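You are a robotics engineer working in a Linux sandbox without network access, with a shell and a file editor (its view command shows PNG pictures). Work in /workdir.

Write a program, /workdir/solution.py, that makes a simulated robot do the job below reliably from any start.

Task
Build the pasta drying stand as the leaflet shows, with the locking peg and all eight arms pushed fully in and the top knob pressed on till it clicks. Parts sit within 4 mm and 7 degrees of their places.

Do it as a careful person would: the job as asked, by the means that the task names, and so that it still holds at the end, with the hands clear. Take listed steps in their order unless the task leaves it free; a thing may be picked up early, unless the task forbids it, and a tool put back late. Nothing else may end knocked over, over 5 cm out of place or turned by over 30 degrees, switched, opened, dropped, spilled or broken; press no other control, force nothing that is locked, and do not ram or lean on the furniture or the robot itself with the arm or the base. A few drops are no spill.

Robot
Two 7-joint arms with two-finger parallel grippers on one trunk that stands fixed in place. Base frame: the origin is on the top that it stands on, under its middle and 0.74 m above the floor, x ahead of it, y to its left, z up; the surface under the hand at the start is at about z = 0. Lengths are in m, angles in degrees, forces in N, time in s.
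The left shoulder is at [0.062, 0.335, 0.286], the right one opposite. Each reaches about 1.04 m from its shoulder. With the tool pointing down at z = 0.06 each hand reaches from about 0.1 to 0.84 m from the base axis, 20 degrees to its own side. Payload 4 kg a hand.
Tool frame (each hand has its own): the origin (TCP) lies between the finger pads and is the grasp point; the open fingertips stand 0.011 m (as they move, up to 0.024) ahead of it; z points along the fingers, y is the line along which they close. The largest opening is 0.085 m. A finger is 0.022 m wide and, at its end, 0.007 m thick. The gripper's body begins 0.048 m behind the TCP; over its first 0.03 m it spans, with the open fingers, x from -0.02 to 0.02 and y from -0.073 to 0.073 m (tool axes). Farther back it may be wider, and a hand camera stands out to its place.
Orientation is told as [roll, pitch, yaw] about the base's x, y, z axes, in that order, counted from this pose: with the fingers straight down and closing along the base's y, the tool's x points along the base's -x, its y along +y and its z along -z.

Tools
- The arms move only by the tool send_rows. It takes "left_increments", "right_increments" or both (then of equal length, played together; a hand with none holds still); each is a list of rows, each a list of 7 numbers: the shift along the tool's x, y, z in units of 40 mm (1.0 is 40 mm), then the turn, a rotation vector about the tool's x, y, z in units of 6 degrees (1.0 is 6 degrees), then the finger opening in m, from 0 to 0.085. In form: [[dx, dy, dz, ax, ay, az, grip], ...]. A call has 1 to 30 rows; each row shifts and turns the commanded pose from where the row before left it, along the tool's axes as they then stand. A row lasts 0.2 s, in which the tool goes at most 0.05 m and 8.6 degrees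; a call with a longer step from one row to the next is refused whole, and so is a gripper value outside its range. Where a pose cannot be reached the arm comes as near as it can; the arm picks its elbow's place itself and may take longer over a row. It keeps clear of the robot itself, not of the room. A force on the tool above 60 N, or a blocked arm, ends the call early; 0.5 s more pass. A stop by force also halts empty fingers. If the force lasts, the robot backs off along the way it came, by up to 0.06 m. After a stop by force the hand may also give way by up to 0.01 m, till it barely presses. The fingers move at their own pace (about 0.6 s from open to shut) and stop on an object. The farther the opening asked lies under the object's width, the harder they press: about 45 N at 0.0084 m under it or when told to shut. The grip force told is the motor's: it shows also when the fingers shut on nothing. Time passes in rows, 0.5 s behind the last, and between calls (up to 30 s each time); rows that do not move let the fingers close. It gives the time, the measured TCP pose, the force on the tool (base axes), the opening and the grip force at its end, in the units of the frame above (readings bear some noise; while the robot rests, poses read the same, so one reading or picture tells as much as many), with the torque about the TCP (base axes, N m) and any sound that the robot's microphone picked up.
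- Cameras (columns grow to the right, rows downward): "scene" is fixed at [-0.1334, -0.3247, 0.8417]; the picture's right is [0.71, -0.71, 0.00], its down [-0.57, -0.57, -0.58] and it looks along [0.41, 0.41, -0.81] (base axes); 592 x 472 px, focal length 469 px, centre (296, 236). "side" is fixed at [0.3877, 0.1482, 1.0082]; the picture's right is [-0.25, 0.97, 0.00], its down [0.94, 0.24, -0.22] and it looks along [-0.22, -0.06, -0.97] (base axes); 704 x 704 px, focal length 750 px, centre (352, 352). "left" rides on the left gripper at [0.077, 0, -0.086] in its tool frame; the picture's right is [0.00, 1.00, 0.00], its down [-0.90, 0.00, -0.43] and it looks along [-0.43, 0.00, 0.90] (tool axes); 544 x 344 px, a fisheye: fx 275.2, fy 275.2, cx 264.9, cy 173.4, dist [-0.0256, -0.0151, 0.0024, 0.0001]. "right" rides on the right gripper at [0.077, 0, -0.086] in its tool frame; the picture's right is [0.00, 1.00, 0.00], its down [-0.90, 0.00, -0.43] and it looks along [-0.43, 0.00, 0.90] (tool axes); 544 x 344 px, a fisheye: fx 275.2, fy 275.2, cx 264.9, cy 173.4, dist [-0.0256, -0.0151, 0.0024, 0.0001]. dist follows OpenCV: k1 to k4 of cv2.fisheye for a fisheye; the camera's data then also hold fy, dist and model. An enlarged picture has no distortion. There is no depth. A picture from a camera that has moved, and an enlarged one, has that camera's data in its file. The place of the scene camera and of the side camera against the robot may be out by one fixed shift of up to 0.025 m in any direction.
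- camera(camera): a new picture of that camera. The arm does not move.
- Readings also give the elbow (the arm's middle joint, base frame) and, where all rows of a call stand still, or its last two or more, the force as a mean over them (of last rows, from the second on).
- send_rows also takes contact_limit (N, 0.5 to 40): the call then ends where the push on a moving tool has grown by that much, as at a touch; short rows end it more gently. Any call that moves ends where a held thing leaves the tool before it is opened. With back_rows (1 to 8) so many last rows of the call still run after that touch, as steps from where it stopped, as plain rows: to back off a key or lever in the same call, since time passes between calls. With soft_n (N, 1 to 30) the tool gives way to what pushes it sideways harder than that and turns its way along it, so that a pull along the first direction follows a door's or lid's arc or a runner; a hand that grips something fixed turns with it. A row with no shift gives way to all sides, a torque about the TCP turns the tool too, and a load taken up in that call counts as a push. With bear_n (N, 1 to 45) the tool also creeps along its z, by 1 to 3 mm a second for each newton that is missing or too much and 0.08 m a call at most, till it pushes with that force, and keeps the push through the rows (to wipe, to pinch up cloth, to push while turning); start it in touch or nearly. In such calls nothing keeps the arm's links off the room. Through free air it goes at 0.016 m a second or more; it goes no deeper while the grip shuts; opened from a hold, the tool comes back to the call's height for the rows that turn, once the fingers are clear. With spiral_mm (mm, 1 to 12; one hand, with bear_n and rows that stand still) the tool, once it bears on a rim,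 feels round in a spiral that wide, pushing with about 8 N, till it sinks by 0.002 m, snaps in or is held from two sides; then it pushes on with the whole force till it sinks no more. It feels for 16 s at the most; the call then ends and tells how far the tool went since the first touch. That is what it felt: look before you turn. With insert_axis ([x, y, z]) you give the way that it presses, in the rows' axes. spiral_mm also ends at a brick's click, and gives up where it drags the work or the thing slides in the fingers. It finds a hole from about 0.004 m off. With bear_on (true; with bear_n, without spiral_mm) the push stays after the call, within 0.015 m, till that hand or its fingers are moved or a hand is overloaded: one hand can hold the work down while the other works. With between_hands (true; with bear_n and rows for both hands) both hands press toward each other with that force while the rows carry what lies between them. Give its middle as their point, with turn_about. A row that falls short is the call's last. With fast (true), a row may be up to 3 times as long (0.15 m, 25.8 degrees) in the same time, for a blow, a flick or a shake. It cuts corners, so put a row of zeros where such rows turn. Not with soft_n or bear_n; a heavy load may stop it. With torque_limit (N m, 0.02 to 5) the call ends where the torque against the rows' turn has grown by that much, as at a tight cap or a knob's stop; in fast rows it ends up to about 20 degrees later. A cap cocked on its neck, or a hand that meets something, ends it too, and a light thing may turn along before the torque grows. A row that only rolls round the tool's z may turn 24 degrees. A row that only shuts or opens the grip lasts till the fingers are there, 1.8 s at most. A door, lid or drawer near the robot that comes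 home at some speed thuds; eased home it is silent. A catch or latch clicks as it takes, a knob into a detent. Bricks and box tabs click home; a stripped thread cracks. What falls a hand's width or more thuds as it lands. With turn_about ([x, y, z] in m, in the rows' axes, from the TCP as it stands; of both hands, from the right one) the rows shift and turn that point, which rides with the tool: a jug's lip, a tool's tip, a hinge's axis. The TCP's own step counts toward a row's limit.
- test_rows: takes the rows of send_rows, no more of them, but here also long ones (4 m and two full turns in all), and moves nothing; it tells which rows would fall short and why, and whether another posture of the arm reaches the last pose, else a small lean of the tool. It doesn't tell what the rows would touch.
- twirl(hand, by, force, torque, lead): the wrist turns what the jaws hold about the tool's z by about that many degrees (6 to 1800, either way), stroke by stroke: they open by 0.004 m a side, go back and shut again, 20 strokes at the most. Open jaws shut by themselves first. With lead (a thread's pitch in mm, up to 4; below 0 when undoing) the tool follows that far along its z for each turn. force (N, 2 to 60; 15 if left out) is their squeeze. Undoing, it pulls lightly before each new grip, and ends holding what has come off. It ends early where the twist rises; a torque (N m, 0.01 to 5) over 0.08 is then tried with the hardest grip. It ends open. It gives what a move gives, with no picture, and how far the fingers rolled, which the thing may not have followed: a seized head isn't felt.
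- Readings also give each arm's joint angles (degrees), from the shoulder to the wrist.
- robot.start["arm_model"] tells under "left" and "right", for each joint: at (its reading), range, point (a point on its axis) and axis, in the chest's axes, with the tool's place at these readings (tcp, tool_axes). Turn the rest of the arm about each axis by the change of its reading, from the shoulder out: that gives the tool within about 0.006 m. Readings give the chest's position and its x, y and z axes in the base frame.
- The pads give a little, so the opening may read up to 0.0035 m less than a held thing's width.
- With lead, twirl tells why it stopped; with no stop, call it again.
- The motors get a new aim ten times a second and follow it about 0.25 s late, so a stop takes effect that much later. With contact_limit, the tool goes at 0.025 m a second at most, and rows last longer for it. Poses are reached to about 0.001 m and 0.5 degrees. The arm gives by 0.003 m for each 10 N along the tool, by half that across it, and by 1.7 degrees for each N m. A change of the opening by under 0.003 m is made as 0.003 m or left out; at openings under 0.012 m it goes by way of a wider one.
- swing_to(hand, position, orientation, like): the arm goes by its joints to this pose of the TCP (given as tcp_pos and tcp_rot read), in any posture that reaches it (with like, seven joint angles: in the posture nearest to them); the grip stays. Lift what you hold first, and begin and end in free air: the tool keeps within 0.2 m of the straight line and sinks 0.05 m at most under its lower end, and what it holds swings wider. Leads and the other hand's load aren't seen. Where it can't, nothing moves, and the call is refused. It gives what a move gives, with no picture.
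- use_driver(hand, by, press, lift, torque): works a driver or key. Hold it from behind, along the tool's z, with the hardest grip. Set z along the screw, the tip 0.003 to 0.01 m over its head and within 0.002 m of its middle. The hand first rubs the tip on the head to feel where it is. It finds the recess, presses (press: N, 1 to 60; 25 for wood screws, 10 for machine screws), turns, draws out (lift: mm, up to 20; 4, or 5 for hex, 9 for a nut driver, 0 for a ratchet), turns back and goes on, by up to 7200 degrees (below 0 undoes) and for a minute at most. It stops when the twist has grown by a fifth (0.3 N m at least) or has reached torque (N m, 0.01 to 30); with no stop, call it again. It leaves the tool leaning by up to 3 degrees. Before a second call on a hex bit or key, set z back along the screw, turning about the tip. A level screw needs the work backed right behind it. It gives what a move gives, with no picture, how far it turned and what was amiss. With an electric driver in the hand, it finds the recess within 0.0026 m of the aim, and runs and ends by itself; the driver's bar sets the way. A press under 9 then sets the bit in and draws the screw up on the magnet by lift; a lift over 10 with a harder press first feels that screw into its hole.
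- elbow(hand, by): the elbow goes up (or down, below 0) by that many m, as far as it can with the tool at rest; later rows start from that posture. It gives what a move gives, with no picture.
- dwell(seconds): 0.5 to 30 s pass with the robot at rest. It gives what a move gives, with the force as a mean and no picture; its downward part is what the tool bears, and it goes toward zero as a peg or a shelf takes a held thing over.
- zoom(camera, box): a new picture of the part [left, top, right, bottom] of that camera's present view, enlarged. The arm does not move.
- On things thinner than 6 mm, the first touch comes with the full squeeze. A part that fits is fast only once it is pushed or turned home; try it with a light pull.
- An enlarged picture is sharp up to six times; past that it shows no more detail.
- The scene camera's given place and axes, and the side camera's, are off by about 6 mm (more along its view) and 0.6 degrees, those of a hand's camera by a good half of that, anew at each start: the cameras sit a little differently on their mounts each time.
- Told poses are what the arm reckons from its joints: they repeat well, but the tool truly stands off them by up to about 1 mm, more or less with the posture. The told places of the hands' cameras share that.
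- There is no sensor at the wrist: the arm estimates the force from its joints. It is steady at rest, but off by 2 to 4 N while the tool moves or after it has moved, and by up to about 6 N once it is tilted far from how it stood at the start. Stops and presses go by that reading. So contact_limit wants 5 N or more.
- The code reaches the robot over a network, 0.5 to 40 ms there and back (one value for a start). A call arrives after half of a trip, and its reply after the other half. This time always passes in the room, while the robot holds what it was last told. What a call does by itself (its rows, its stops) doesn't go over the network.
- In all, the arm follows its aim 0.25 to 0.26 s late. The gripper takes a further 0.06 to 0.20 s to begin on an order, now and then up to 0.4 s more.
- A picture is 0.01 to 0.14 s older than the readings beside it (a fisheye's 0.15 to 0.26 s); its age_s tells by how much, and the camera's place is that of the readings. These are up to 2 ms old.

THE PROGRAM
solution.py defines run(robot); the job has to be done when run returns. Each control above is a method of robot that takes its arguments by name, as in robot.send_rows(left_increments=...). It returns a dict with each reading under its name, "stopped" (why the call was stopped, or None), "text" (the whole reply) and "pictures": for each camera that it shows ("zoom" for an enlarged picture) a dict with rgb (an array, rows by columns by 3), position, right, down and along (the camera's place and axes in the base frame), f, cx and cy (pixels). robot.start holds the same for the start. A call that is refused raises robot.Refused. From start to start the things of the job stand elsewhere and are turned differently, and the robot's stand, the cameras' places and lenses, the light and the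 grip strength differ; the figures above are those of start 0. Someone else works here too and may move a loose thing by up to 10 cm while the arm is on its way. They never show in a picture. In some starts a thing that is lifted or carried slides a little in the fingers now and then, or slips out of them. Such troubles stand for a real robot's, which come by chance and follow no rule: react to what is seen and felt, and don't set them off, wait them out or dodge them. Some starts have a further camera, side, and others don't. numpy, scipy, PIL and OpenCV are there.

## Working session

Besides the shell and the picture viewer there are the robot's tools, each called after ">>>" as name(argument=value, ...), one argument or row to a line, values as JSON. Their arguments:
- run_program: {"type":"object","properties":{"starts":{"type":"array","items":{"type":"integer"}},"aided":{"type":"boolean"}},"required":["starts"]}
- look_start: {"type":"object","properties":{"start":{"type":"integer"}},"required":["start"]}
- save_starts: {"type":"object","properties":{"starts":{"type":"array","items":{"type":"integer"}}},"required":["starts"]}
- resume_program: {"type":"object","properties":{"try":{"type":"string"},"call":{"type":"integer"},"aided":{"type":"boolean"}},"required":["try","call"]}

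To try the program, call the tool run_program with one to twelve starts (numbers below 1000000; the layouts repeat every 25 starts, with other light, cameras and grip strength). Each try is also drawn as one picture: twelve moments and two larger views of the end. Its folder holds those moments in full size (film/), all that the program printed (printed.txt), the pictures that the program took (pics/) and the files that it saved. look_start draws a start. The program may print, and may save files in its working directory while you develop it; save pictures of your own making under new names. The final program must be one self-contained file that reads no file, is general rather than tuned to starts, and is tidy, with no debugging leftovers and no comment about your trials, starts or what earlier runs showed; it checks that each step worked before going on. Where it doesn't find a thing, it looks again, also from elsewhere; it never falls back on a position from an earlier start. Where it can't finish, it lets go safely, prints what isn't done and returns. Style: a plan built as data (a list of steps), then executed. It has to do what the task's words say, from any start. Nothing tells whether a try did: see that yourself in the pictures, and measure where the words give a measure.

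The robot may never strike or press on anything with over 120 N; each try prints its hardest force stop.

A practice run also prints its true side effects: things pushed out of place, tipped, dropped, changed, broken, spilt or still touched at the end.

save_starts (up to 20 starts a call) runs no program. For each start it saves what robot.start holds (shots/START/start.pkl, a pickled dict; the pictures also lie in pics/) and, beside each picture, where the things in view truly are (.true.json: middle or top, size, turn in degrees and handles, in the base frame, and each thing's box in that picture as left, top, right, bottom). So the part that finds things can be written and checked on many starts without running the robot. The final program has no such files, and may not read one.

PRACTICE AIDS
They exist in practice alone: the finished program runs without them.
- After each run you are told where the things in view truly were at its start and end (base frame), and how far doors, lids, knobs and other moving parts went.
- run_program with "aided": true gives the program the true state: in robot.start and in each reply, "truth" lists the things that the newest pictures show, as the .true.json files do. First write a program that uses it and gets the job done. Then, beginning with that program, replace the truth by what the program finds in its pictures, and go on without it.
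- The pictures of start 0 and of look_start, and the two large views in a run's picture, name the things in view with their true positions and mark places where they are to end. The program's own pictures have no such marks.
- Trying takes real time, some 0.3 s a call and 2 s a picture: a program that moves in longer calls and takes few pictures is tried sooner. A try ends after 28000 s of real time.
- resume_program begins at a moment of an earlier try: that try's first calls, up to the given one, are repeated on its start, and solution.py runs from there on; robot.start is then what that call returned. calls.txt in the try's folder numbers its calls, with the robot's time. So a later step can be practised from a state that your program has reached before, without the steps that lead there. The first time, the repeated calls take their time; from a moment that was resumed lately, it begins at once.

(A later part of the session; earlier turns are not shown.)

```bash
cd /workdir && cat src/d_chain.py src/e_view.py src/f_arm.py
```

```text
# ---------------------------------------------------------------- arm kinematics

class Chain:
    """One arm's joints. Postures are in degrees; solved ones have the elbow on top."""

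    def __init__(self, model, chest):
        self.at = np.array(model["at"])
        self.range = np.array(model["range"])
        self.points = carry(chest, model["point"])
        self.axes = unit(np.array(model["axis"]) @ chest[:3, :3].T)
        self.tool = chest @ frame(model["tcp"], np.array(model["tool_axes"]).T)

    def forward(self, posture):
        """The tool's pose, and a point and the axis of each joint."""
        rotation, offset = np.eye(3), np.zeros(3)
        points, axes = np.empty((7, 3)), np.empty((7, 3))
        for k, angle in enumerate(np.radians(posture - self.at)):
            points[k], axes[k] = rotation @ self.points[k] + offset, rotation @ self.axes[k]
            rotation = rotation @ cv2.Rodrigues(self.axes[k] * angle)[0]
            offset = points[k] - rotation @ self.points[k]
        return frame(offset, rotation) @ self.tool, points, axes

    def solve(self, pose):
        """The posture for a tool pose, or None where the arm cannot stretch so far."""
        wrist = carry(pose, (0, 0, -0.31)) - self.points[1]
        if not 0.15 < np.linalg.norm(wrist) < 0.725:
            return None
        azimuth = np.degrees(np.arctan2(wrist[1], wrist[0]))
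        posture = np.array([azimuth * self.axes[0, 2], 30, 0, 90, 0, 60, 0.0])
        tool, _, axes = self.forward(posture)
        posture[6] = np.degrees(np.arctan2(np.cross(tool[:3, 1], pose[:3, 1]) @ axes[6], tool[:3, 1] @ pose[:3, 1]))
        free = [0, 1, 3, 4, 5, 6]
        for _ in range(25):
            tool, points, axes = self.forward(posture)
            error = np.r_[pose[:3, 3] - tool[:3, 3], 0.3 * cv2.Rodrigues(pose[:3, :3] @ tool[:3, :3].T)[0].ravel()]
            if np.abs(error).max() < 1e-4:
                return wrap(posture)
            jacobian = np.c_[np.cross(axes, tool[:3, 3] - points), 0.3 * axes][free]
            step = np.degrees(np.linalg.solve(jacobian @ jacobian.T + 1e-5 * np.eye(6), jacobian @ error))
            posture[free] += step * min(1, 30 / np.abs(step).max())
        return None

    def margin(self, posture):
        """Degrees left to the nearest joint limit, or to a straight elbow or wrist."""
        if posture is None:
            return -90.0
        room = np.minimum(posture - self.range[:, 0], self.range[:, 1] - posture)
        return min(room[:6].min(), posture[3] - 20, posture[5] - 10)


# ---------------------------------------------------------------- pictures

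# A colour, the middle of its tones (see View.tones) in one kind of light, and their deviations.
SWATCHES = (
    (GREEN, -0.21, -0.39, 4.3, 0.05, 0.08, 0.45), (GREEN, -0.20, -0.31, 4.8, 0.05, 0.08, 0.25),
    (GREEN, -0.11, -0.20, 5.2, 0.06, 0.07, 0.18),
    (WHITE, 0.04, -0.22, 4.7, 0.07, 0.11, 0.42), (WHITE, 0.03, -0.08, 5.4, 0.05, 0.08, 0.20),
    (BEECH, 0.33, -0.75, 3.9, 0.11, 0.12, 0.35), (BEECH, 0.29, -0.57, 4.6, 0.08, 0.10, 0.31),
    (BEECH, 0.16, -0.38, 5.2, 0.07, 0.09, 0.20),
    (WALNUT, 0.55, -0.30, 3.1, 0.20, 0.16, 0.25), (WALNUT, 0.62, -0.52, 4.0, 0.11, 0.14, 0.46),
    (WALNUT, 0.35, -0.27, 4.8, 0.12, 0.11, 0.32),
    (RED, 1.07, -0.38, 4.3, 0.19, 0.12, 0.47), (RED, 1.46, -0.56, 4.0, 0.15, 0.11, 0.30),
    (BLUE, -0.60, 0.30, 3.9, 0.14, 0.12, 0.44), (BLUE, -0.26, 0.16, 4.6, 0.08, 0.14, 0.51))


class View:
    """A picture with its camera's pose, and the boxes of the robot that stand in the way."""

    def __init__(self, picture, pose, cover):
        self.rgb, self.pose, self.cover = picture["rgb"], pose, cover
        self.focal = np.array([picture["f"], picture.get("fy") or picture["f"]])
        self.centre = np.array([picture["cx"], picture["cy"]])
        self.size = np.array(self.rgb.shape[1::-1])
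        self.fisheye = picture["dist"] if picture.get("model") == "fisheye" else None

    @property
    def eye(self):
        return self.pose[:3, 3]

    def project(self, points, pose=None):
        pose = self.pose if pose is None else pose
        local = (points - pose[:3, 3]) @ pose[:3, :3]
        if self.fisheye is None:
            return local[..., :2] / np.maximum(local[..., 2:], 1e-4) * self.focal + self.centre
        aside = np.hypot(local[..., :1], local[..., 1:2]) + 1e-9
        angle = np.arctan2(aside, local[..., 2:])
        bent = angle * np.polyval([*self.fisheye[::-1], 1], np.minimum(angle, 1.4) ** 2)
        return local[..., :2] * bent / aside * self.focal + self.centre

    def within(self, pixels, border=2):
        return ((pixels > border) & (pixels < self.size - border)).all(-1)

    def sees(self, points, cover=Boxes()):
        return self.within(self.project(points), 5) & ~(self.cover + cover).crossed(points, self.eye).any(0)

    def tones(self):
        """Per pixel, on a log scale: red over green, blue over green, and brightness."""
        logs = np.log(cv2.GaussianBlur(self.rgb.astype(np.float32), (0, 0), 0.8) + 12)
        return np.dstack([logs[..., 0] - logs[..., 1], logs[..., 2] - logs[..., 1], logs.mean(2)])

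    def colours(self):
        """Per pixel, how likely each colour is, and a last layer that is zero where the robot is in the way."""
        odds = np.zeros((*self.tones.shape[:2], BLUE + 1), np.float32)
        for colour, *blob in SWATCHES:
            distance = (((self.tones - blob[:3]) / blob[3:]) ** 2).sum(2)
            odds[..., colour] += (1 + distance / 8) ** -5.5 / np.prod(blob[3:])
        free = np.ones(odds.shape[:2], np.float32)
        for corners in self.cover.corners():
            points = ((corners[:, None] + corners) / 2).reshape(-1, 3)
            points = points[unit(points - self.eye) @ self.pose[:3, 2] > 0.25]
            if len(points) > 2:
                cv2.fillConvexPoly(free, cv2.convexHull(self.project(points).astype(np.int32)), 0)
        return np.dstack([odds / (odds.sum(2, keepdims=True) + 0.01), np.ones_like(free)]) * free[..., None]

    def brightness(self, points):
        columns, rows = self.project(points).astype(int).T
        return np.median(self.tones[rows, columns, 2])

    def edges_across(self, pixels, normals, reach):
        """The strongest edges along each normal: how far off they lie (pixels) and how sure they are."""
        steps = np.arange(-reach - 2, reach + 3)
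        profiles = 0
        for aside in (-3, -1, 1, 3):
            spots = pixels[:, None] + normals[:, None] * steps[:, None] + aside * normals[:, None, ::-1] * (1, -1)
            profiles += cv2.remap(self.tones, (spots - 0.5).astype(np.float32), None, cv2.INTER_LINEAR,
                                  borderMode=cv2.BORDER_REPLICATE) * (0.25, 0.25, 0.15)
        slopes = np.linalg.norm(profiles[:, 2:] - profiles[:, :-2], axis=2) / 2
        before, here, after = slopes[:, :-2], slopes[:, 1:-1], slopes[:, 2:]
        places = steps[2:-2] + (after - before) / (2 * np.maximum(2 * here - before - after, 1e-9))
        sureness = np.where((here >= before) & (here > after), here ** 2 / (here ** 2 + 0.035 ** 2), 0)
        best = np.argsort(-sureness, axis=1)[:, :4 + reach // 10]
        return np.take_along_axis(np.clip(places, -999, 999), best, 1), np.take_along_axis(sureness, best, 1)


# ---------------------------------------------------------------- finding a shape by its colours

class Survey:
    """Several views laid over each other on level planes above the table."""

    CELL, BORDER = 0.0025, 0.26

    def __init__(self, views, low, high):
        self.views, self.low, self.layers = views, np.array(low), {}
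        xs, ys = (np.arange(a - self.BORDER, b + self.BORDER, self.CELL) for a, b in zip(low, high))
        self.grid = np.dstack(np.meshgrid(xs, ys, indexing="ij"))
        self.size = np.array(self.grid.shape[:2]) - 2 * round(self.BORDER / self.CELL)

    def layer(self, height):
        key = round(height / 0.003)
        if key not in self.layers:
            points = np.dstack([self.grid, np.full(self.grid.shape[:2], key * 0.003)])
            total = 0
            for view in self.views:
                spots = (view.project(points) - 0.5).astype(np.float32)
                total += np.array([cv2.remap(plane, spots, None, cv2.INTER_LINEAR) for plane in cv2.split(view.colours)])
            self.layers[key] = total[:-1] / (total[-1] + 0.4)
        return self.layers[key]

    def scores(self, shape, rest):
        """For each cell: the best colour contrast across the shape's flanks, and the yaw that gives it."""
        inside, outside, colours = shape.flanks(rest)
        best, yaws = np.zeros(self.size, np.float32), np.zeros(self.size)
        reach = np.linalg.norm(inside[:, :2], axis=1).max()
        for yaw in np.arange(0, 360, np.clip(np.degrees(0.004 / reach), 2.5, 15)):
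            total = np.zeros(self.size, np.float32)
            for points, add in ((inside, np.add), (outside, np.subtract)):
                cells = np.round((carry(turn("z", yaw), points)[:, :2] + self.BORDER) / self.CELL).astype(int)
                for (i, j), height, colour in zip(cells, points[:, 2], colours):
                    add(total, self.layer(height)[colour, i:i + self.size[0], j:j + self.size[1]], out=total)
            yaws[total > best] = yaw
            best = np.maximum(best, total)
        return best / len(inside), yaws

    def likeness(self, shape, pose, cover):
        """From 0 to 1: how well each of the shape's colours fills its outline in the views, and ends there."""
        inside, outside, colours = shape.flanks(pose)
        boxes, fills, spills = shape.boxes.at(pose), [], []
        for view in self.views:
            clear = view.sees(outside, cover) & ~boxes.crossed(2 * outside - view.eye, view.eye).any(0)
            others = np.array([shape.solids[k][0].colour for k in shape.owners])[:, None] != colours
            shown = view.sees(inside, cover) & ~(boxes.crossed(inside, view.eye) & others).any(0)
            for points, use, values in ((inside, shown, fills), (outside, clear, spills)):
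                columns, rows = view.project(points[use]).astype(int).T
                values += zip(colours[use], view.colours[rows, columns, colours[use]])
        if not fills or not spills:
            return 0.0
        seen, shares = np.array(fills).T
        fill = [shares[seen == colour].sum() / ((seen == colour).sum() + 0.3 * (colours == colour).sum())
                for colour in set(colours)]
        return np.prod(fill) ** (1 / len(fill)) * (1 - np.array(spills)[:, 1].mean()) ** 2

    def candidates(self, shape, rests, taken):
        """The likeliest poses, with their likeness, that do not overlap the boxes taken by other things."""
        found = []
        for rest in rests:
            scores, yaws = self.scores(shape, rest)
            peaks = np.argwhere((scores > 0.05) & (scores == cv2.dilate(scores, np.ones((7, 7)))))
            poses = (standing(*self.low + self.CELL * peak, yaws[tuple(peak)]) @ rest
                     for peak in peaks[np.argsort(-scores[tuple(peaks.T)])])
            free = (pose for pose in poses if shape.boxes.at(pose).gap(taken) > -0.005)
            found += [(self.likeness(shape, pose, taken), pose) for pose in itertools.islice(free, 25)]
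        return sorted(found, key=lambda entry: -entry[0])


# ---------------------------------------------------------------- measuring a pose by edges

def adjoint(pose):
    """Turns a twist in the pose's frame into the same motion in the outer frame."""
    rotation = pose[:3, :3]
    return np.block([[rotation, np.cross(pose[:3, 3], rotation.T).T], [np.zeros((3, 3)), rotation]])


def spread(millimetres, degrees, pose=np.eye(4), about=None):
    """A covariance of the pose's twist, from deviations along and round the axes of the frame `about`."""
    factor = np.diag(np.r_[np.ones(3) * millimetres * MM, np.radians(np.ones(3) * degrees)])
    if about is not None:
        factor = adjoint(inverse(pose) @ about) @ factor
    return factor @ factor.T


@dataclass
class Match:
    """A twist from the guessed pose, its covariance, the share of edges that agree, and how many were in view."""

    twist: np.ndarray
    covariance: np.ndarray
    support: float
    count: int


def match(view, shape, pose, prior, cover=Boxes()):
    """Fits the shape's edges to the picture, from many starts drawn round the guessed pose."""
    stiffness = np.linalg.inv(prior)
    twists = np.random.default_rng(0).normal(size=(60, 6)) @ np.linalg.cholesky(prior).T
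    twist = twists[0] = np.zeros(6)
    for first in (True, False, False):
        now = pose @ from_twist(twist)
        points, along = shape.edges(carry(inverse(now), view.eye))
        seen = view.sees(carry(now, points), cover)
        if seen.sum() < 8:
            return Match(np.zeros(6), prior, 0.0, 0)
        points, along = points[seen], along[seen]
        pixels = view.project(carry(now, points))
        rates = np.stack([view.project(carry(now, points + step)) - pixels for step in np.eye(3) * 1e-5], 1) / 1e-5
        normals = unit(np.einsum("ni,nij->nj", along, rates))[:, ::-1] * (1, -1)
        pulls = np.einsum("nij,nj->ni", rates, normals)
        jacobian = np.c_[pulls, np.cross(points, pulls)]
        fine = np.hypot(0.8, 0.15 * MM * np.linalg.norm(pulls, axis=1))
        coarse = np.sqrt(np.einsum("ni,ij,nj->n", jacobian, prior, jacobian)) if first else 3 * fine
        places, sureness = view.edges_across(pixels, normals, int(min(3 * coarse.max() + 4, 150)))
        places += (jacobian @ twist)[:, None]
        for share in np.geomspace(0.4, 0.02, 16):
            width = np.maximum(fine, share * coarse)
            misses = places - (twists @ jacobian.T)[..., None]
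            weights = sureness * np.exp(-0.5 * (misses / width[:, None]) ** 2)
            agreement = weights.sum(2)
            targets = (weights * places).sum(2) / (agreement + 1e-9)
            trust = agreement / (agreement + 0.1) / width ** 2 * 0.25
            information = (jacobian.T * trust[:, None]) @ jacobian + stiffness
            twists = np.linalg.solve(information, ((trust * targets) @ jacobian)[..., None])[..., 0]
        merit = 0.25 * np.log(agreement + 0.1).sum(1) - 0.5 * np.einsum("si,ij,sj->s", twists, stiffness, twists)
        best = merit.argmax()
        twist, twists = twists[best], twists[best][None]
    return Match(twist, np.linalg.inv(information[best]), np.minimum(agreement[best], 1).mean(), len(points))


def jitter(view, pose):
    """What the arm's own small errors add to a measured pose."""
    return spread(0.3, 0.06, pose, view.pose)


def measure(views, shape, pose, prior, cover=Boxes()):
    """The pose after all the views, its covariance, and the share of edges that agreed."""
    supports, counts = [], []
    for view in views:
        wider = prior + jitter(view, pose)
        found = match(view, shape, pose, wider, cover)
        gain = prior @ np.linalg.inv(wider)
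        pose, prior = pose @ from_twist(gain @ found.twist), prior - gain @ (wider - found.covariance) @ gain.T
        supports.append(found.support)
        counts.append(found.count)
    return pose, prior, np.dot(supports, counts) / (sum(counts) + 5)


def hand_eye(shots, shape, pose, mount):
    """A camera's mount and the pose of a shape on the table, from views of it with the tool's pose at each.

    Also gives the number of views that agree with the result.
    """
    for millimetres, degrees in ((6, 1.2), (4, 0.8), (1.5, 0.3)):
        prior, sightings = spread(millimetres, degrees), []
        for view, tool in shots:
            view.pose = tool @ mount
            found = match(view, shape, pose, prior)
            if found.support > 0.4:
                doubt = np.linalg.inv(np.linalg.inv(found.covariance) - 0.999 * np.linalg.inv(prior))
                sightings.append((np.c_[np.eye(6), -adjoint(inverse(pose) @ view.pose)],
                                  doubt @ np.linalg.solve(found.covariance, found.twist),
                                  np.linalg.inv(doubt + jitter(view, pose))))
        stiffness = np.linalg.inv(block_diag(spread((10, 10, 0.1), (0.03, 0.03, 3)), spread(5, 0.6)))
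        change, weights = np.zeros(12), np.ones(len(sightings))
        for _ in range(10 * bool(sightings)):
            terms = [(weight * effect.T @ trust @ effect, weight * effect.T @ trust @ twist)
                     for weight, (effect, twist, trust) in zip(weights, sightings)]
            change = np.linalg.solve(sum(term[0] for term in terms) + stiffness, sum(term[1] for term in terms))
            weights = np.array([1 / (1 + (twist - effect @ change) @ trust @ (twist - effect @ change) / 12)
                                for effect, twist, trust in sightings])
        pose, mount = levelled(pose @ from_twist(change[:6])), mount @ from_twist(change[6:])
    return mount, pose, (weights > 0.3).sum()


# ---------------------------------------------------------------- one arm

WIDE, HIGH = 0.085, 0.36
PARKED = {"left": pointing_down((0.25, 0.52, HIGH), -90), "right": pointing_down((0.28, -0.45, HIGH), 90)}


def straight(start, goal, step=0.03, degrees=7.0):
    """Evenly spaced poses from after the start up to the goal."""
    twist = to_twist(inverse(start) @ goal)
    distance, angle = apart(start, goal)
    count = max(1, int(np.ceil(max(distance / step, angle / degrees))))
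    return [start @ from_twist(twist * k / count) for k in range(1, count + 1)]


def rows_along(start, poses, opening):
    twists = [to_twist(inverse(a) @ b) for a, b in zip([start] + poses, poses)]
    return [[*(twist[:3] / 0.04).tolist(), *(np.degrees(twist[3:]) / 6).tolist(), opening] for twist in twists]


class Arm:
    """Moves one hand and takes pictures with its camera."""

    def __init__(self, robot, name, readings):
        self.robot, self.name, self.readings = robot, name, readings
        chest = frame(robot.start["chest position"], np.array(robot.start["chest axes"]).T)
        self.chain = Chain(robot.start["arm_model"][name], chest)
        self.opening, self.surroundings = WIDE, Boxes()
        picture = robot.start["pictures"][name]
        axes = Rotation.from_matrix(np.c_[picture["right"], picture["down"], picture["along"]]).as_matrix()
        self.mount = inverse(self.pose) @ frame(picture["position"], axes)
        self.lens = View(picture, self.mount, Boxes())
        x, y, _ = self.chain.points[0] / MM
        self.column = Boxes.spanning((x - 48, x + 48, y - 50, y + 50, 0, 335))

    def read(self, what):
        return self.readings[f"{self.name}_{what}"]

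    @property
    def pose(self):
        angles = Rotation.from_euler("xyz", self.read("tcp_rot"), degrees=True)
        return frame(self.read("tcp_pos"), angles.as_matrix()) @ DOWN

    @property
    def posture(self):
        return np.array(self.read("joint angles"), float)

    def links(self, posture):
        """The upper arm and the forearm."""
        _, points, _ = self.chain.forward(posture)
        return Boxes.beam(points[1], points[3], 0.05) + Boxes.beam(points[3], points[5], 0.045)

    @property
    def twisted(self):
        """Whether the elbow has wandered far from its place on top."""
        return abs(self.posture[2]) > 40

    @property
    def parked(self):
        return apart(self.pose, PARKED[self.name])[0] < 0.02

    def outline(self, pose=None):
        """The whole arm, as it stands or at a pose."""
        posture = self.posture if pose is None else self.chain.solve(pose)
        return (jaws(WIDE) + WRIST).at(self.pose if pose is None else pose) + self.links(posture) + self.column

    def room(self, pose, hand, obstacles):
        """The clearance at a pose, with more asked for the arm than for the hand; -1 if it is out of reach."""
        posture = self.chain.solve(pose)
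        if self.chain.margin(posture) < 3:
            return -1.0
        hand, wrist, links = hand.at(pose), WRIST.at(pose), self.links(posture)
        return min(hand.gap(obstacles), (wrist + links).gap(obstacles) - 0.006,
                   (hand + wrist).gap(self.column + links[:1]) - 0.012)

    def strain(self, pose):
        """What speaks against a pose for the joints' sake."""
        posture = self.chain.solve(pose)
        return max(0, 22 - self.chain.margin(posture)) / 8 + max(0, abs(posture[6]) - 160) / 25

    def follow(self, poses, **options):
        """Goes through the poses; tells why the robot stopped, if it did."""
        rows = rows_along(self.pose, poses, self.opening)
        for first in range(0, len(rows), 30):
            reply = self.robot.send_rows(**{f"{self.name}_increments": rows[first:first + 30]}, **options)
            self.readings.update(reply)
            if reply["stopped"]:
                return reply["stopped"]
        return None

    def swing(self, goal):
        """Goes to a pose high above the table by the joints, and so gets the elbow back on top."""
        posture = self.chain.solve(goal)
        if self.chain.margin(posture) < 3:
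            return
        angles = Rotation.from_matrix((goal @ DOWN)[:3, :3]).as_euler("xyz", degrees=True)
        with contextlib.suppress(self.robot.Refused):
            self.readings.update(self.robot.swing_to(
                hand=self.name, position=goal[:3, 3].tolist(), orientation=angles.tolist(),
                like=np.clip(posture, -170, 170).tolist()))

    def sweep(self, start, goal, step):
        """Poses along which the joints turn evenly, so that the wrist never winds up."""
        first, last = self.chain.solve(start), self.chain.solve(goal)
        if first is None or last is None:
            return None
        first[6] = self.posture[6] + wrap(first[6] - self.posture[6])
        change = np.abs(last - first)
        count = int(max(change.max() / 7, (change[0] + change[6]) / 7, apart(start, goal)[0] / step)) + 1
        between = [self.chain.forward(first + (last - first) * k / count)[0] for k in range(1, count)]
        stops = [start, *between, goal]
        return [pose for a, b in zip(stops, stops[1:]) for pose in straight(a, b, 1.3 * step, 8)]
```

```bash
cd /workdir && cat src/g_cell.py src/h_scout.py
```

```text
# ---------------------------------------------------------------- the table as known, and moving over it

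FIXTURES = Boxes.spanning(
    (-400, 1200, -1200, 1200, -100, 0),       # the table
    (-150, 50, -50, 50, 0, 110),              # the foot of the camera mast
    (-150, 20, -30, 30, 0, 900),              # the mast
    (-400, 1200, -1200, -570, 0, 300))        # the right end of the table, where other work stands
UNEXPLORED = Boxes.spanning((-100, 800, -600, 600, 0, 180), (470, 800, -600, 600, 0, 280))
SIDE_STEPS = [frame(turn("z", yaw)[:3, 0] * distance) for distance in (0.05, 0.11) for yaw in range(0, 360, 45)]
BEFORE = 0.06


@dataclass(eq=False)
class Thing:
    """A thing on the table, `lost` if it has left its pose, with the step it is `meant` for or was fitted in."""

    kind: Kind
    pose: np.ndarray
    lost: bool = False
    meant: Step = None
    step: Step = None

    @property
    def boxes(self):
        return self.kind.shape.boxes.at(self.pose)

    @property
    def middle(self):
        return carry(self.pose, self.kind.shape.middle)


@dataclass(eq=False)
class Grasp:
    """An arm's way to hold a thing: `hold` is the thing's pose in the tool's frame."""

    arm: Arm
    thing: Thing
    grip: Grip
    hold: np.ndarray

    @property
    def load(self):
        return self.thing.kind.shape.boxes.at(self.hold)


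def together(things):
    """The things as one shape, in the frame of the first."""
    return Shape(members=[(thing.kind.shape, inverse(things[0].pose) @ thing.pose) for thing in things])


def raised(pose, height):
    return shift(z=max(0.0, height - pose[2, 3])) @ pose


def backed(pose, distance=BEFORE):
    return pose @ shift(z=-distance)


def tilt(pose):
    """Degrees by which a tool leans from pointing straight down."""
    return np.degrees(np.arccos(np.clip(-pose[2, 2], -1, 1)))


class Cell:
    """Keeps track of the things and moves the arms clear of them."""

    def __init__(self, robot):
        self.robot, self.readings = robot, dict(robot.start)
        self.arms = [Arm(robot, name, self.readings) for name in HANDS]
        self.things, self.held, self.unexplored = [], None, UNEXPLORED
        for arm in self.arms:
            arm.surroundings = FIXTURES + self.other(arm).outline(PARKED[self.other(arm).name])

    def other(self, arm):
        return self.arms[arm is self.arms[0]]

    def boxes(self, *without):
        """The boxes of the things whose places are known."""
        without += (self.held.thing,) if self.held else ()
        return sum((thing.boxes for thing in self.things if not thing.lost and thing not in without), Boxes())

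    def obstacles(self, arm):
        return arm.surroundings + self.unexplored + self.boxes()

    def holds(self, arm):
        return self.held is not None and self.held.arm is arm

    def hand(self, arm):
        """The fingers as they stand, with what they hold."""
        return jaws(round(max(arm.opening, arm.read("opening")), 3)) + (self.held.load if self.holds(arm) else Boxes())

    def route(self, arm, goal):
        """The lowest way to the goal that keeps well clear, or else the clearest."""
        start, hand, obstacles = arm.pose, self.hand(arm), self.obstacles(arm)
        step = 0.02 if self.held else 0.035
        first, last = (arm.room(pose, hand, obstacles) for pose in (start, goal))

        def clearest(paths):
            best, most = None, -0.012
            for path in paths:
                spare = 0.0
                for pose in path:
                    wanted = min(0.02, first + 0.15 * apart(start, pose)[0], last + 0.15 * apart(pose, goal)[0])
                    room = arm.room(pose, hand, obstacles)
                    spare = min(spare, room - wanted if room > min(first, last, 0.003) - 0.001 else -1)
                    if spare <= most:
                        break
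                best, most = (path, spare) if spare > most else (best, most)
                if most > -0.003:
                    break
            return best

        def climbs(pose, height):
            for corner in [pose, backed(pose, 0.08)] + [side_step @ pose for side_step in SIDE_STEPS]:
                yield straight(pose, corner, step) + straight(corner, raised(corner, height), step)

        def crossings():
            for height in (0, *np.arange(min(start[2, 3], goal[2, 3]) + 0.04, 0.56, 0.04)):
                ascent, descent = clearest(climbs(start, height)), clearest(climbs(goal, height))
                if ascent and descent and (across := arm.sweep(ascent[-1], descent[-1], step)):
                    yield ascent + across + descent[-2::-1] + [goal]

        path = clearest(crossings())
        if path is None:
            raise Trouble(f"the {arm.name} arm has no clear way")
        return [pose for before, pose in zip([start] + path, path) if not np.allclose(before, pose)]

    def move(self, arm, poses, **options):
        """Follows the poses; tells whether a touch, as asked for in the options, ended the move."""
        stopped = arm.follow(poses, **options)
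        if self.holds(arm):
            self.held.thing.pose = arm.pose @ self.held.hold
            if arm.read("opening") < 0.6 * self.held.grip.width * MM or "left the tool" in (stopped or ""):
                thing, self.held = self.held.thing, None
                thing.lost, thing.step = True, None
                raise Trouble(f"the {thing.kind.name} slipped out of the fingers")
        if stopped and not options:
            raise Trouble(f"the {arm.name} arm was stopped: {stopped}")
        return bool(stopped)

    def travel(self, arm, goal):
        """Takes an arm to a pose in free air, with the other arm out of the way."""
        other = self.other(arm)
        if not other.parked:
            self.go(other, PARKED[other.name])
        self.go(arm, goal)

    def go(self, arm, goal):
        if arm.twisted and not self.holds(arm) and apart(arm.pose, goal)[0] > 0.15:
            with contextlib.suppress(Trouble):
                self.move(arm, self.route(arm, raised(arm.pose, HIGH)))
                arm.swing(raised(goal, HIGH))
        self.move(arm, self.route(arm, goal) + [goal])
        distance, angle = apart(arm.pose, goal)
        if distance > 0.006 or angle > 3:
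            raise Trouble(f"the {arm.name} arm fell short by {distance / MM:.0f} mm")

    def steer(self, arm, start, goal, stages=3):
        """Goes straight to the goal in stages, each of which makes up for the error left by the one before."""
        for pose in straight(start, goal, apart(start, goal)[0] / stages + 1e-6):
            self.move(arm, straight(arm.pose, pose, 0.008) + [pose])
        distance, angle = apart(arm.pose, goal)
        if distance > 0.002 or angle > 1.5:
            raise Trouble(f"the {arm.name} arm fell short by {distance / MM:.0f} mm")

    def open(self, arm, opening):
        if opening != arm.opening:
            arm.opening = opening
            self.move(arm, [arm.pose] * 4)

    # ------------------------------------------------------------ looking

    def view(self, arm, picture):
        cover = jaws(round(arm.read("opening"), 3)).at(arm.pose) + arm.links(arm.posture) + arm.column
        return View(picture, arm.pose @ arm.mount, cover + self.other(arm).outline())

    def wide(self, arm):
        view = self.view(arm, self.robot.camera(camera=arm.name)["pictures"][arm.name])
        view.cover += self.hand(arm).at(arm.pose)
        return view

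    def zoom(self, arm, point, radius):
        """A list with an enlarged view of a ball round the point, or empty if that is out of the picture."""
        lens, camera = arm.lens, arm.pose @ arm.mount
        pixel = lens.project(point, camera)
        half = np.clip(lens.focal[0] * np.arctan(radius / np.linalg.norm(point - camera[:3, 3])), 45, 171)
        if not lens.within(pixel, -0.6 * half):
            return []
        pixel = np.clip(pixel, half, lens.size - half)
        box = [int(value) for value in (*(pixel - half), *(pixel + half))]
        return [self.view(arm, self.robot.zoom(camera=arm.name, box=box)["pictures"]["zoom"])]

    def vantages(self, arm, thing, focus, attitudes):
        """Poses in the given attitudes from which the arm sees the thing round the focus, the best first."""
        hand, obstacles, others, rated = self.hand(arm), self.obstacles(arm), self.boxes(thing), []
        for attitude, x, y, z in itertools.product(attitudes, (0, 0.04), (0, -0.03, 0.03), (0.08, 0.11, 0.15, 0.2, 0.26)):
            pose = frame(focus, attitude[:3, :3]) @ shift(-x, -y, -z)
            if arm.room(pose, hand, obstacles) < 0.015:
                continue
            camera = pose @ arm.mount
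            points = carry(thing.pose, thing.kind.shape.edges(carry(inverse(thing.pose), camera[:3, 3]))[0])
            seen = arm.lens.within(arm.lens.project(points, camera), 15) \
                & ~(others + hand.at(pose) + arm.column).crossed(points, camera[:3, 3]).any(0)
            worth = np.exp(-np.linalg.norm(points[seen] - focus, axis=1) / 0.04).sum()
            rated.append((worth / (z + 0.15 + abs(y)), pose))
        return [pose for worth, pose in sorted(rated, key=lambda entry: -entry[0]) if worth > 0]


# ---------------------------------------------------------------- finding and measuring the things

STATIONS = [
    ("right", (0.30, -0.36), 90), ("right", (0.44, -0.20), 180), ("right", (0.32, -0.06), -90),
    ("left", (0.28, 0.40), -90), ("left", (0.44, 0.30), 180), ("left", (0.30, 0.16), 90)]
MORE_STATIONS = [
    ("left", (0.24, 0.10), 30), ("left", (0.50, 0.20), 120), ("left", (0.42, 0.46), -45),
    ("right", (0.50, -0.30), -60), ("right", (0.22, -0.10), 0), ("right", (0.30, 0.10), -120)]
SEARCHED = (-0.04, -0.58), (0.68, 0.56)
LIKELY, AGREED = 0.15, 0.4


def all_round(*pitches):
    return [pointing_down((0, 0, 0), yaw, pitch) for yaw in range(0, 360, 60) for pitch in pitches]


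def distinct(poses, shape):
    """The poses without those that put the shape nearly where an earlier one does."""
    kept = []
    for pose in poses:
        if all(np.linalg.norm(carry(pose, shape.middle) - carry(other, shape.middle)) > 0.012
               or apart(pose, other)[1] > 20 for other in kept):
            kept.append(pose)
    return kept


def loosely(thing, millimetres, degrees):
    """A covariance for a thing that may have shifted and turned on the level that it rests on."""
    return spread((millimetres, millimetres, 0.8), (0.4, 0.4, degrees), thing.pose, frame(thing.middle))


class Scout(Cell):
    """Finds the things with the hand cameras and keeps their poses true."""

    def __init__(self, robot):
        super().__init__(robot)
        self.stand, self.shots, self.sought = {}, [], GROUPS
        self.tours = itertools.cycle((STATIONS, MORE_STATIONS))

    def tour(self, stations):
        """Wide views from high stations, each with its arm and the tool's pose."""
        shots = []
        for name, place, yaw in stations:
            arm = self.arms[HANDS.index(name)]
            if not self.holds(arm):
                self.open(arm, WIDE)
            try:
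                self.travel(arm, pointing_down((*place, HIGH), yaw, 5))
            except Trouble as trouble:
                print(f"looking from elsewhere: {trouble}")
            shots.append((self.wide(arm), arm, arm.pose))
        return shots

    @staticmethod
    def survey(shots):
        for view, arm, tool in shots:
            view.pose = tool @ arm.mount
        return Survey([view for view, _, _ in shots], *SEARCHED)

    def rise(self):
        """Takes both hands up from wherever they start."""
        for arm in self.arms:
            self.move(arm, straight(arm.pose, raised(arm.pose, HIGH)))
        for arm in self.arms:
            arm.swing(PARKED[arm.name])

    def find_base(self):
        self.shots += self.tour(next(self.tours))
        if not self.find([(BASE, np.eye(4))], self.survey(self.shots)):
            raise Trouble("the marble base is not found")
        self.stand["base"] = self.things[0]

    def find_parts(self):
        survey = self.survey(self.shots)
        self.sought = [group for group in self.sought if not self.find(group, survey)]
        if self.sought:
            self.shots = self.shots[-len(STATIONS):] + self.tour(next(self.tours))
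            raise Trouble("not found: " + ", ".join(group[-1][0].name for group in self.sought))
        self.unexplored = Boxes()

    def find(self, group, survey):
        """Adds a group's things where the survey, and then a closer look, show them."""
        shape = Shape(members=[(kind.shape, pose) for kind, pose in group])
        candidates = [pose for likeness, pose in survey.candidates(shape, [np.eye(4)], self.boxes()) if likeness > LIKELY]
        if group[0][0] is LEAFLET:
            ahead = [pose for pose in candidates if pose[0, 3] > 0.35 and abs(heading(pose)) < 45]
            fits = [measure(survey.views, shape, pose, spread((8, 20, 0.1), (0.1, 0.1, 3))) for pose in ahead[:12]]
            self.things += [Thing(LEAFLET, max(fits, key=lambda fit: fit[2])[0])] if fits else []
            return bool(fits)
        for pose in distinct(candidates, shape)[:4]:
            whole = Thing(group[0][0] if len(group) == 1 else Kind(group[0][0].name, shape), pose)
            if self.confirm(whole, loosely(whole, 6, 6) if self.stand else spread(6, (1, 1, 4))):
                self.things += [Thing(kind, levelled(whole.pose) @ inner) for kind, inner in group]
                return True
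        return False

    def calibrate(self, name):
        """Learns how the camera sits on the hand, from the base seen in many attitudes."""
        arm = self.arms[HANDS.index(name)]
        base, hand, obstacles = self.stand["base"], self.hand(arm), self.obstacles(arm)
        poses = []
        for k, yaw in enumerate(range(0, 360, 45)):
            choices = [raised(pointing_down(base.middle, yaw, pitch) @ shift(z=-0.2), HIGH * (k % 2))
                       for pitch in ((0, 15, -15), (-15, 0, 15), (25, 10, -10))[k % 3]]
            poses += [pose for pose in choices if arm.room(pose, hand, obstacles) > 0.012][:1]
        poses.sort(key=lambda pose: arm.chain.solve(pose)[6])
        shots = []
        for pose in poses[::1 if arm.posture[6] < 0 else -1]:
            with contextlib.suppress(Trouble):
                self.travel(arm, pose)
                shots += [(view, arm.pose) for view in self.zoom(arm, base.middle, 0.115)]
        mount, pose, agreeing = hand_eye(shots, BASE.shape, base.pose, arm.mount)
        if agreeing < 4:
            raise Trouble(f"the {arm.name} camera could not be calibrated")
        arm.mount, base.pose = mount, pose

    def cover(self, *things):
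        """All that may hide the things, the hand's load included."""
        carried = self.held.thing.boxes if self.held and self.held.thing not in things else Boxes()
        return self.boxes(*things) + carried

    def refine(self, thing, views, prior):
        """Corrects a thing's pose if the views show it near there; tells whether they do."""
        pose, _, support = measure(views, thing.kind.shape, thing.pose, prior, self.cover(thing))
        if support > AGREED:
            thing.pose = pose
        return support > AGREED

    def close_up(self, arm, thing):
        return self.zoom(arm, thing.middle, thing.kind.shape.radius + 0.012)

    def approach(self, thing, focus, attitudes, arms=None):
        """Takes the nearer arm to where it sees the thing well, and gives that arm."""
        for arm in arms or sorted(self.arms, key=lambda arm: np.linalg.norm(arm.chain.points[1] - focus)):
            for pose in self.vantages(arm, thing, focus, attitudes)[:2]:
                with contextlib.suppress(Trouble):
                    self.travel(arm, pose)
                    return arm
        raise Trouble(f"no camera can get a view of the {thing.kind.name}")

    def confirm(self, thing, prior):
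        """Looks closely at where a thing is supposed to be."""
        try:
            if thing.kind is TALL_POST:
                arm = self.approach(thing, carry(thing.pose, (0, 0, 0.06)), all_round(-20))
                return self.refine(thing, self.close_up(arm, thing), prior) and self.find_cross_hole(arm, thing)
            arm = self.approach(thing, thing.middle, all_round(0, 25))
            return self.refine(thing, self.close_up(arm, thing), prior)
        except Trouble:
            return False

    def find_cross_hole(self, arm, post):
        """Tells the post's drilled faces from its plain ones, which look alike from afar."""
        angles = np.arange(12) * np.pi / 6
        circle, votes = np.c_[np.cos(angles), np.sin(angles), 0 * angles], []
        for view in self.zoom(arm, carry(post.pose, (0, 0, 0.029)), 0.04):
            for quarter in range(4):
                face = post.pose @ sideways(90 * quarter, 19, 29)
                inside, outside = carry(face, 0.0025 * circle), carry(face, 0.009 * circle)
                if unit(view.eye - face[:3, 3]) @ face[:3, 2] > 0.3 and view.sees(outside, self.cover(post)).all():
                    drilled = view.brightness(outside) - view.brightness(inside) > 0.12
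                    votes.append(drilled == (quarter % 2 == 0))
        if votes and not any(votes):
            post.pose = post.pose @ turn("z", 90)
        return len(set(votes)) == 1

    def relocate(self, thing, *without):
        """Searches for a thing that is not where it was, first near there and then all over the table."""
        arm = min(self.arms, key=lambda arm: np.linalg.norm(arm.chain.points[1] - thing.middle))
        place, shape, others = np.clip(thing.middle[:2], (0.24, -0.4), (0.5, 0.45)), thing.kind.shape, self.boxes(thing, *without)
        rests, last, shots = [up(height) @ rest for rest in thing.kind.rests for height in (0, 24)], thing.pose, []
        for stations in ([(arm.name, place, yaw) for yaw in (-120, 0, 120)], STATIONS, MORE_STATIONS):
            shots += self.tour(stations)
            found = [pose for likeness, pose in self.survey(shots).candidates(shape, rests, others)
                     if likeness > LIKELY and shape.boxes.at(pose).gap(FIXTURES + others) < 0.004]
            for thing.pose in distinct(found, shape)[:4]:
                if self.confirm(thing, loosely(thing, 6, 8)):
                    thing.lost = False
                    return
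        thing.pose = last
        raise Trouble(f"the {thing.kind.name} cannot be found")
```

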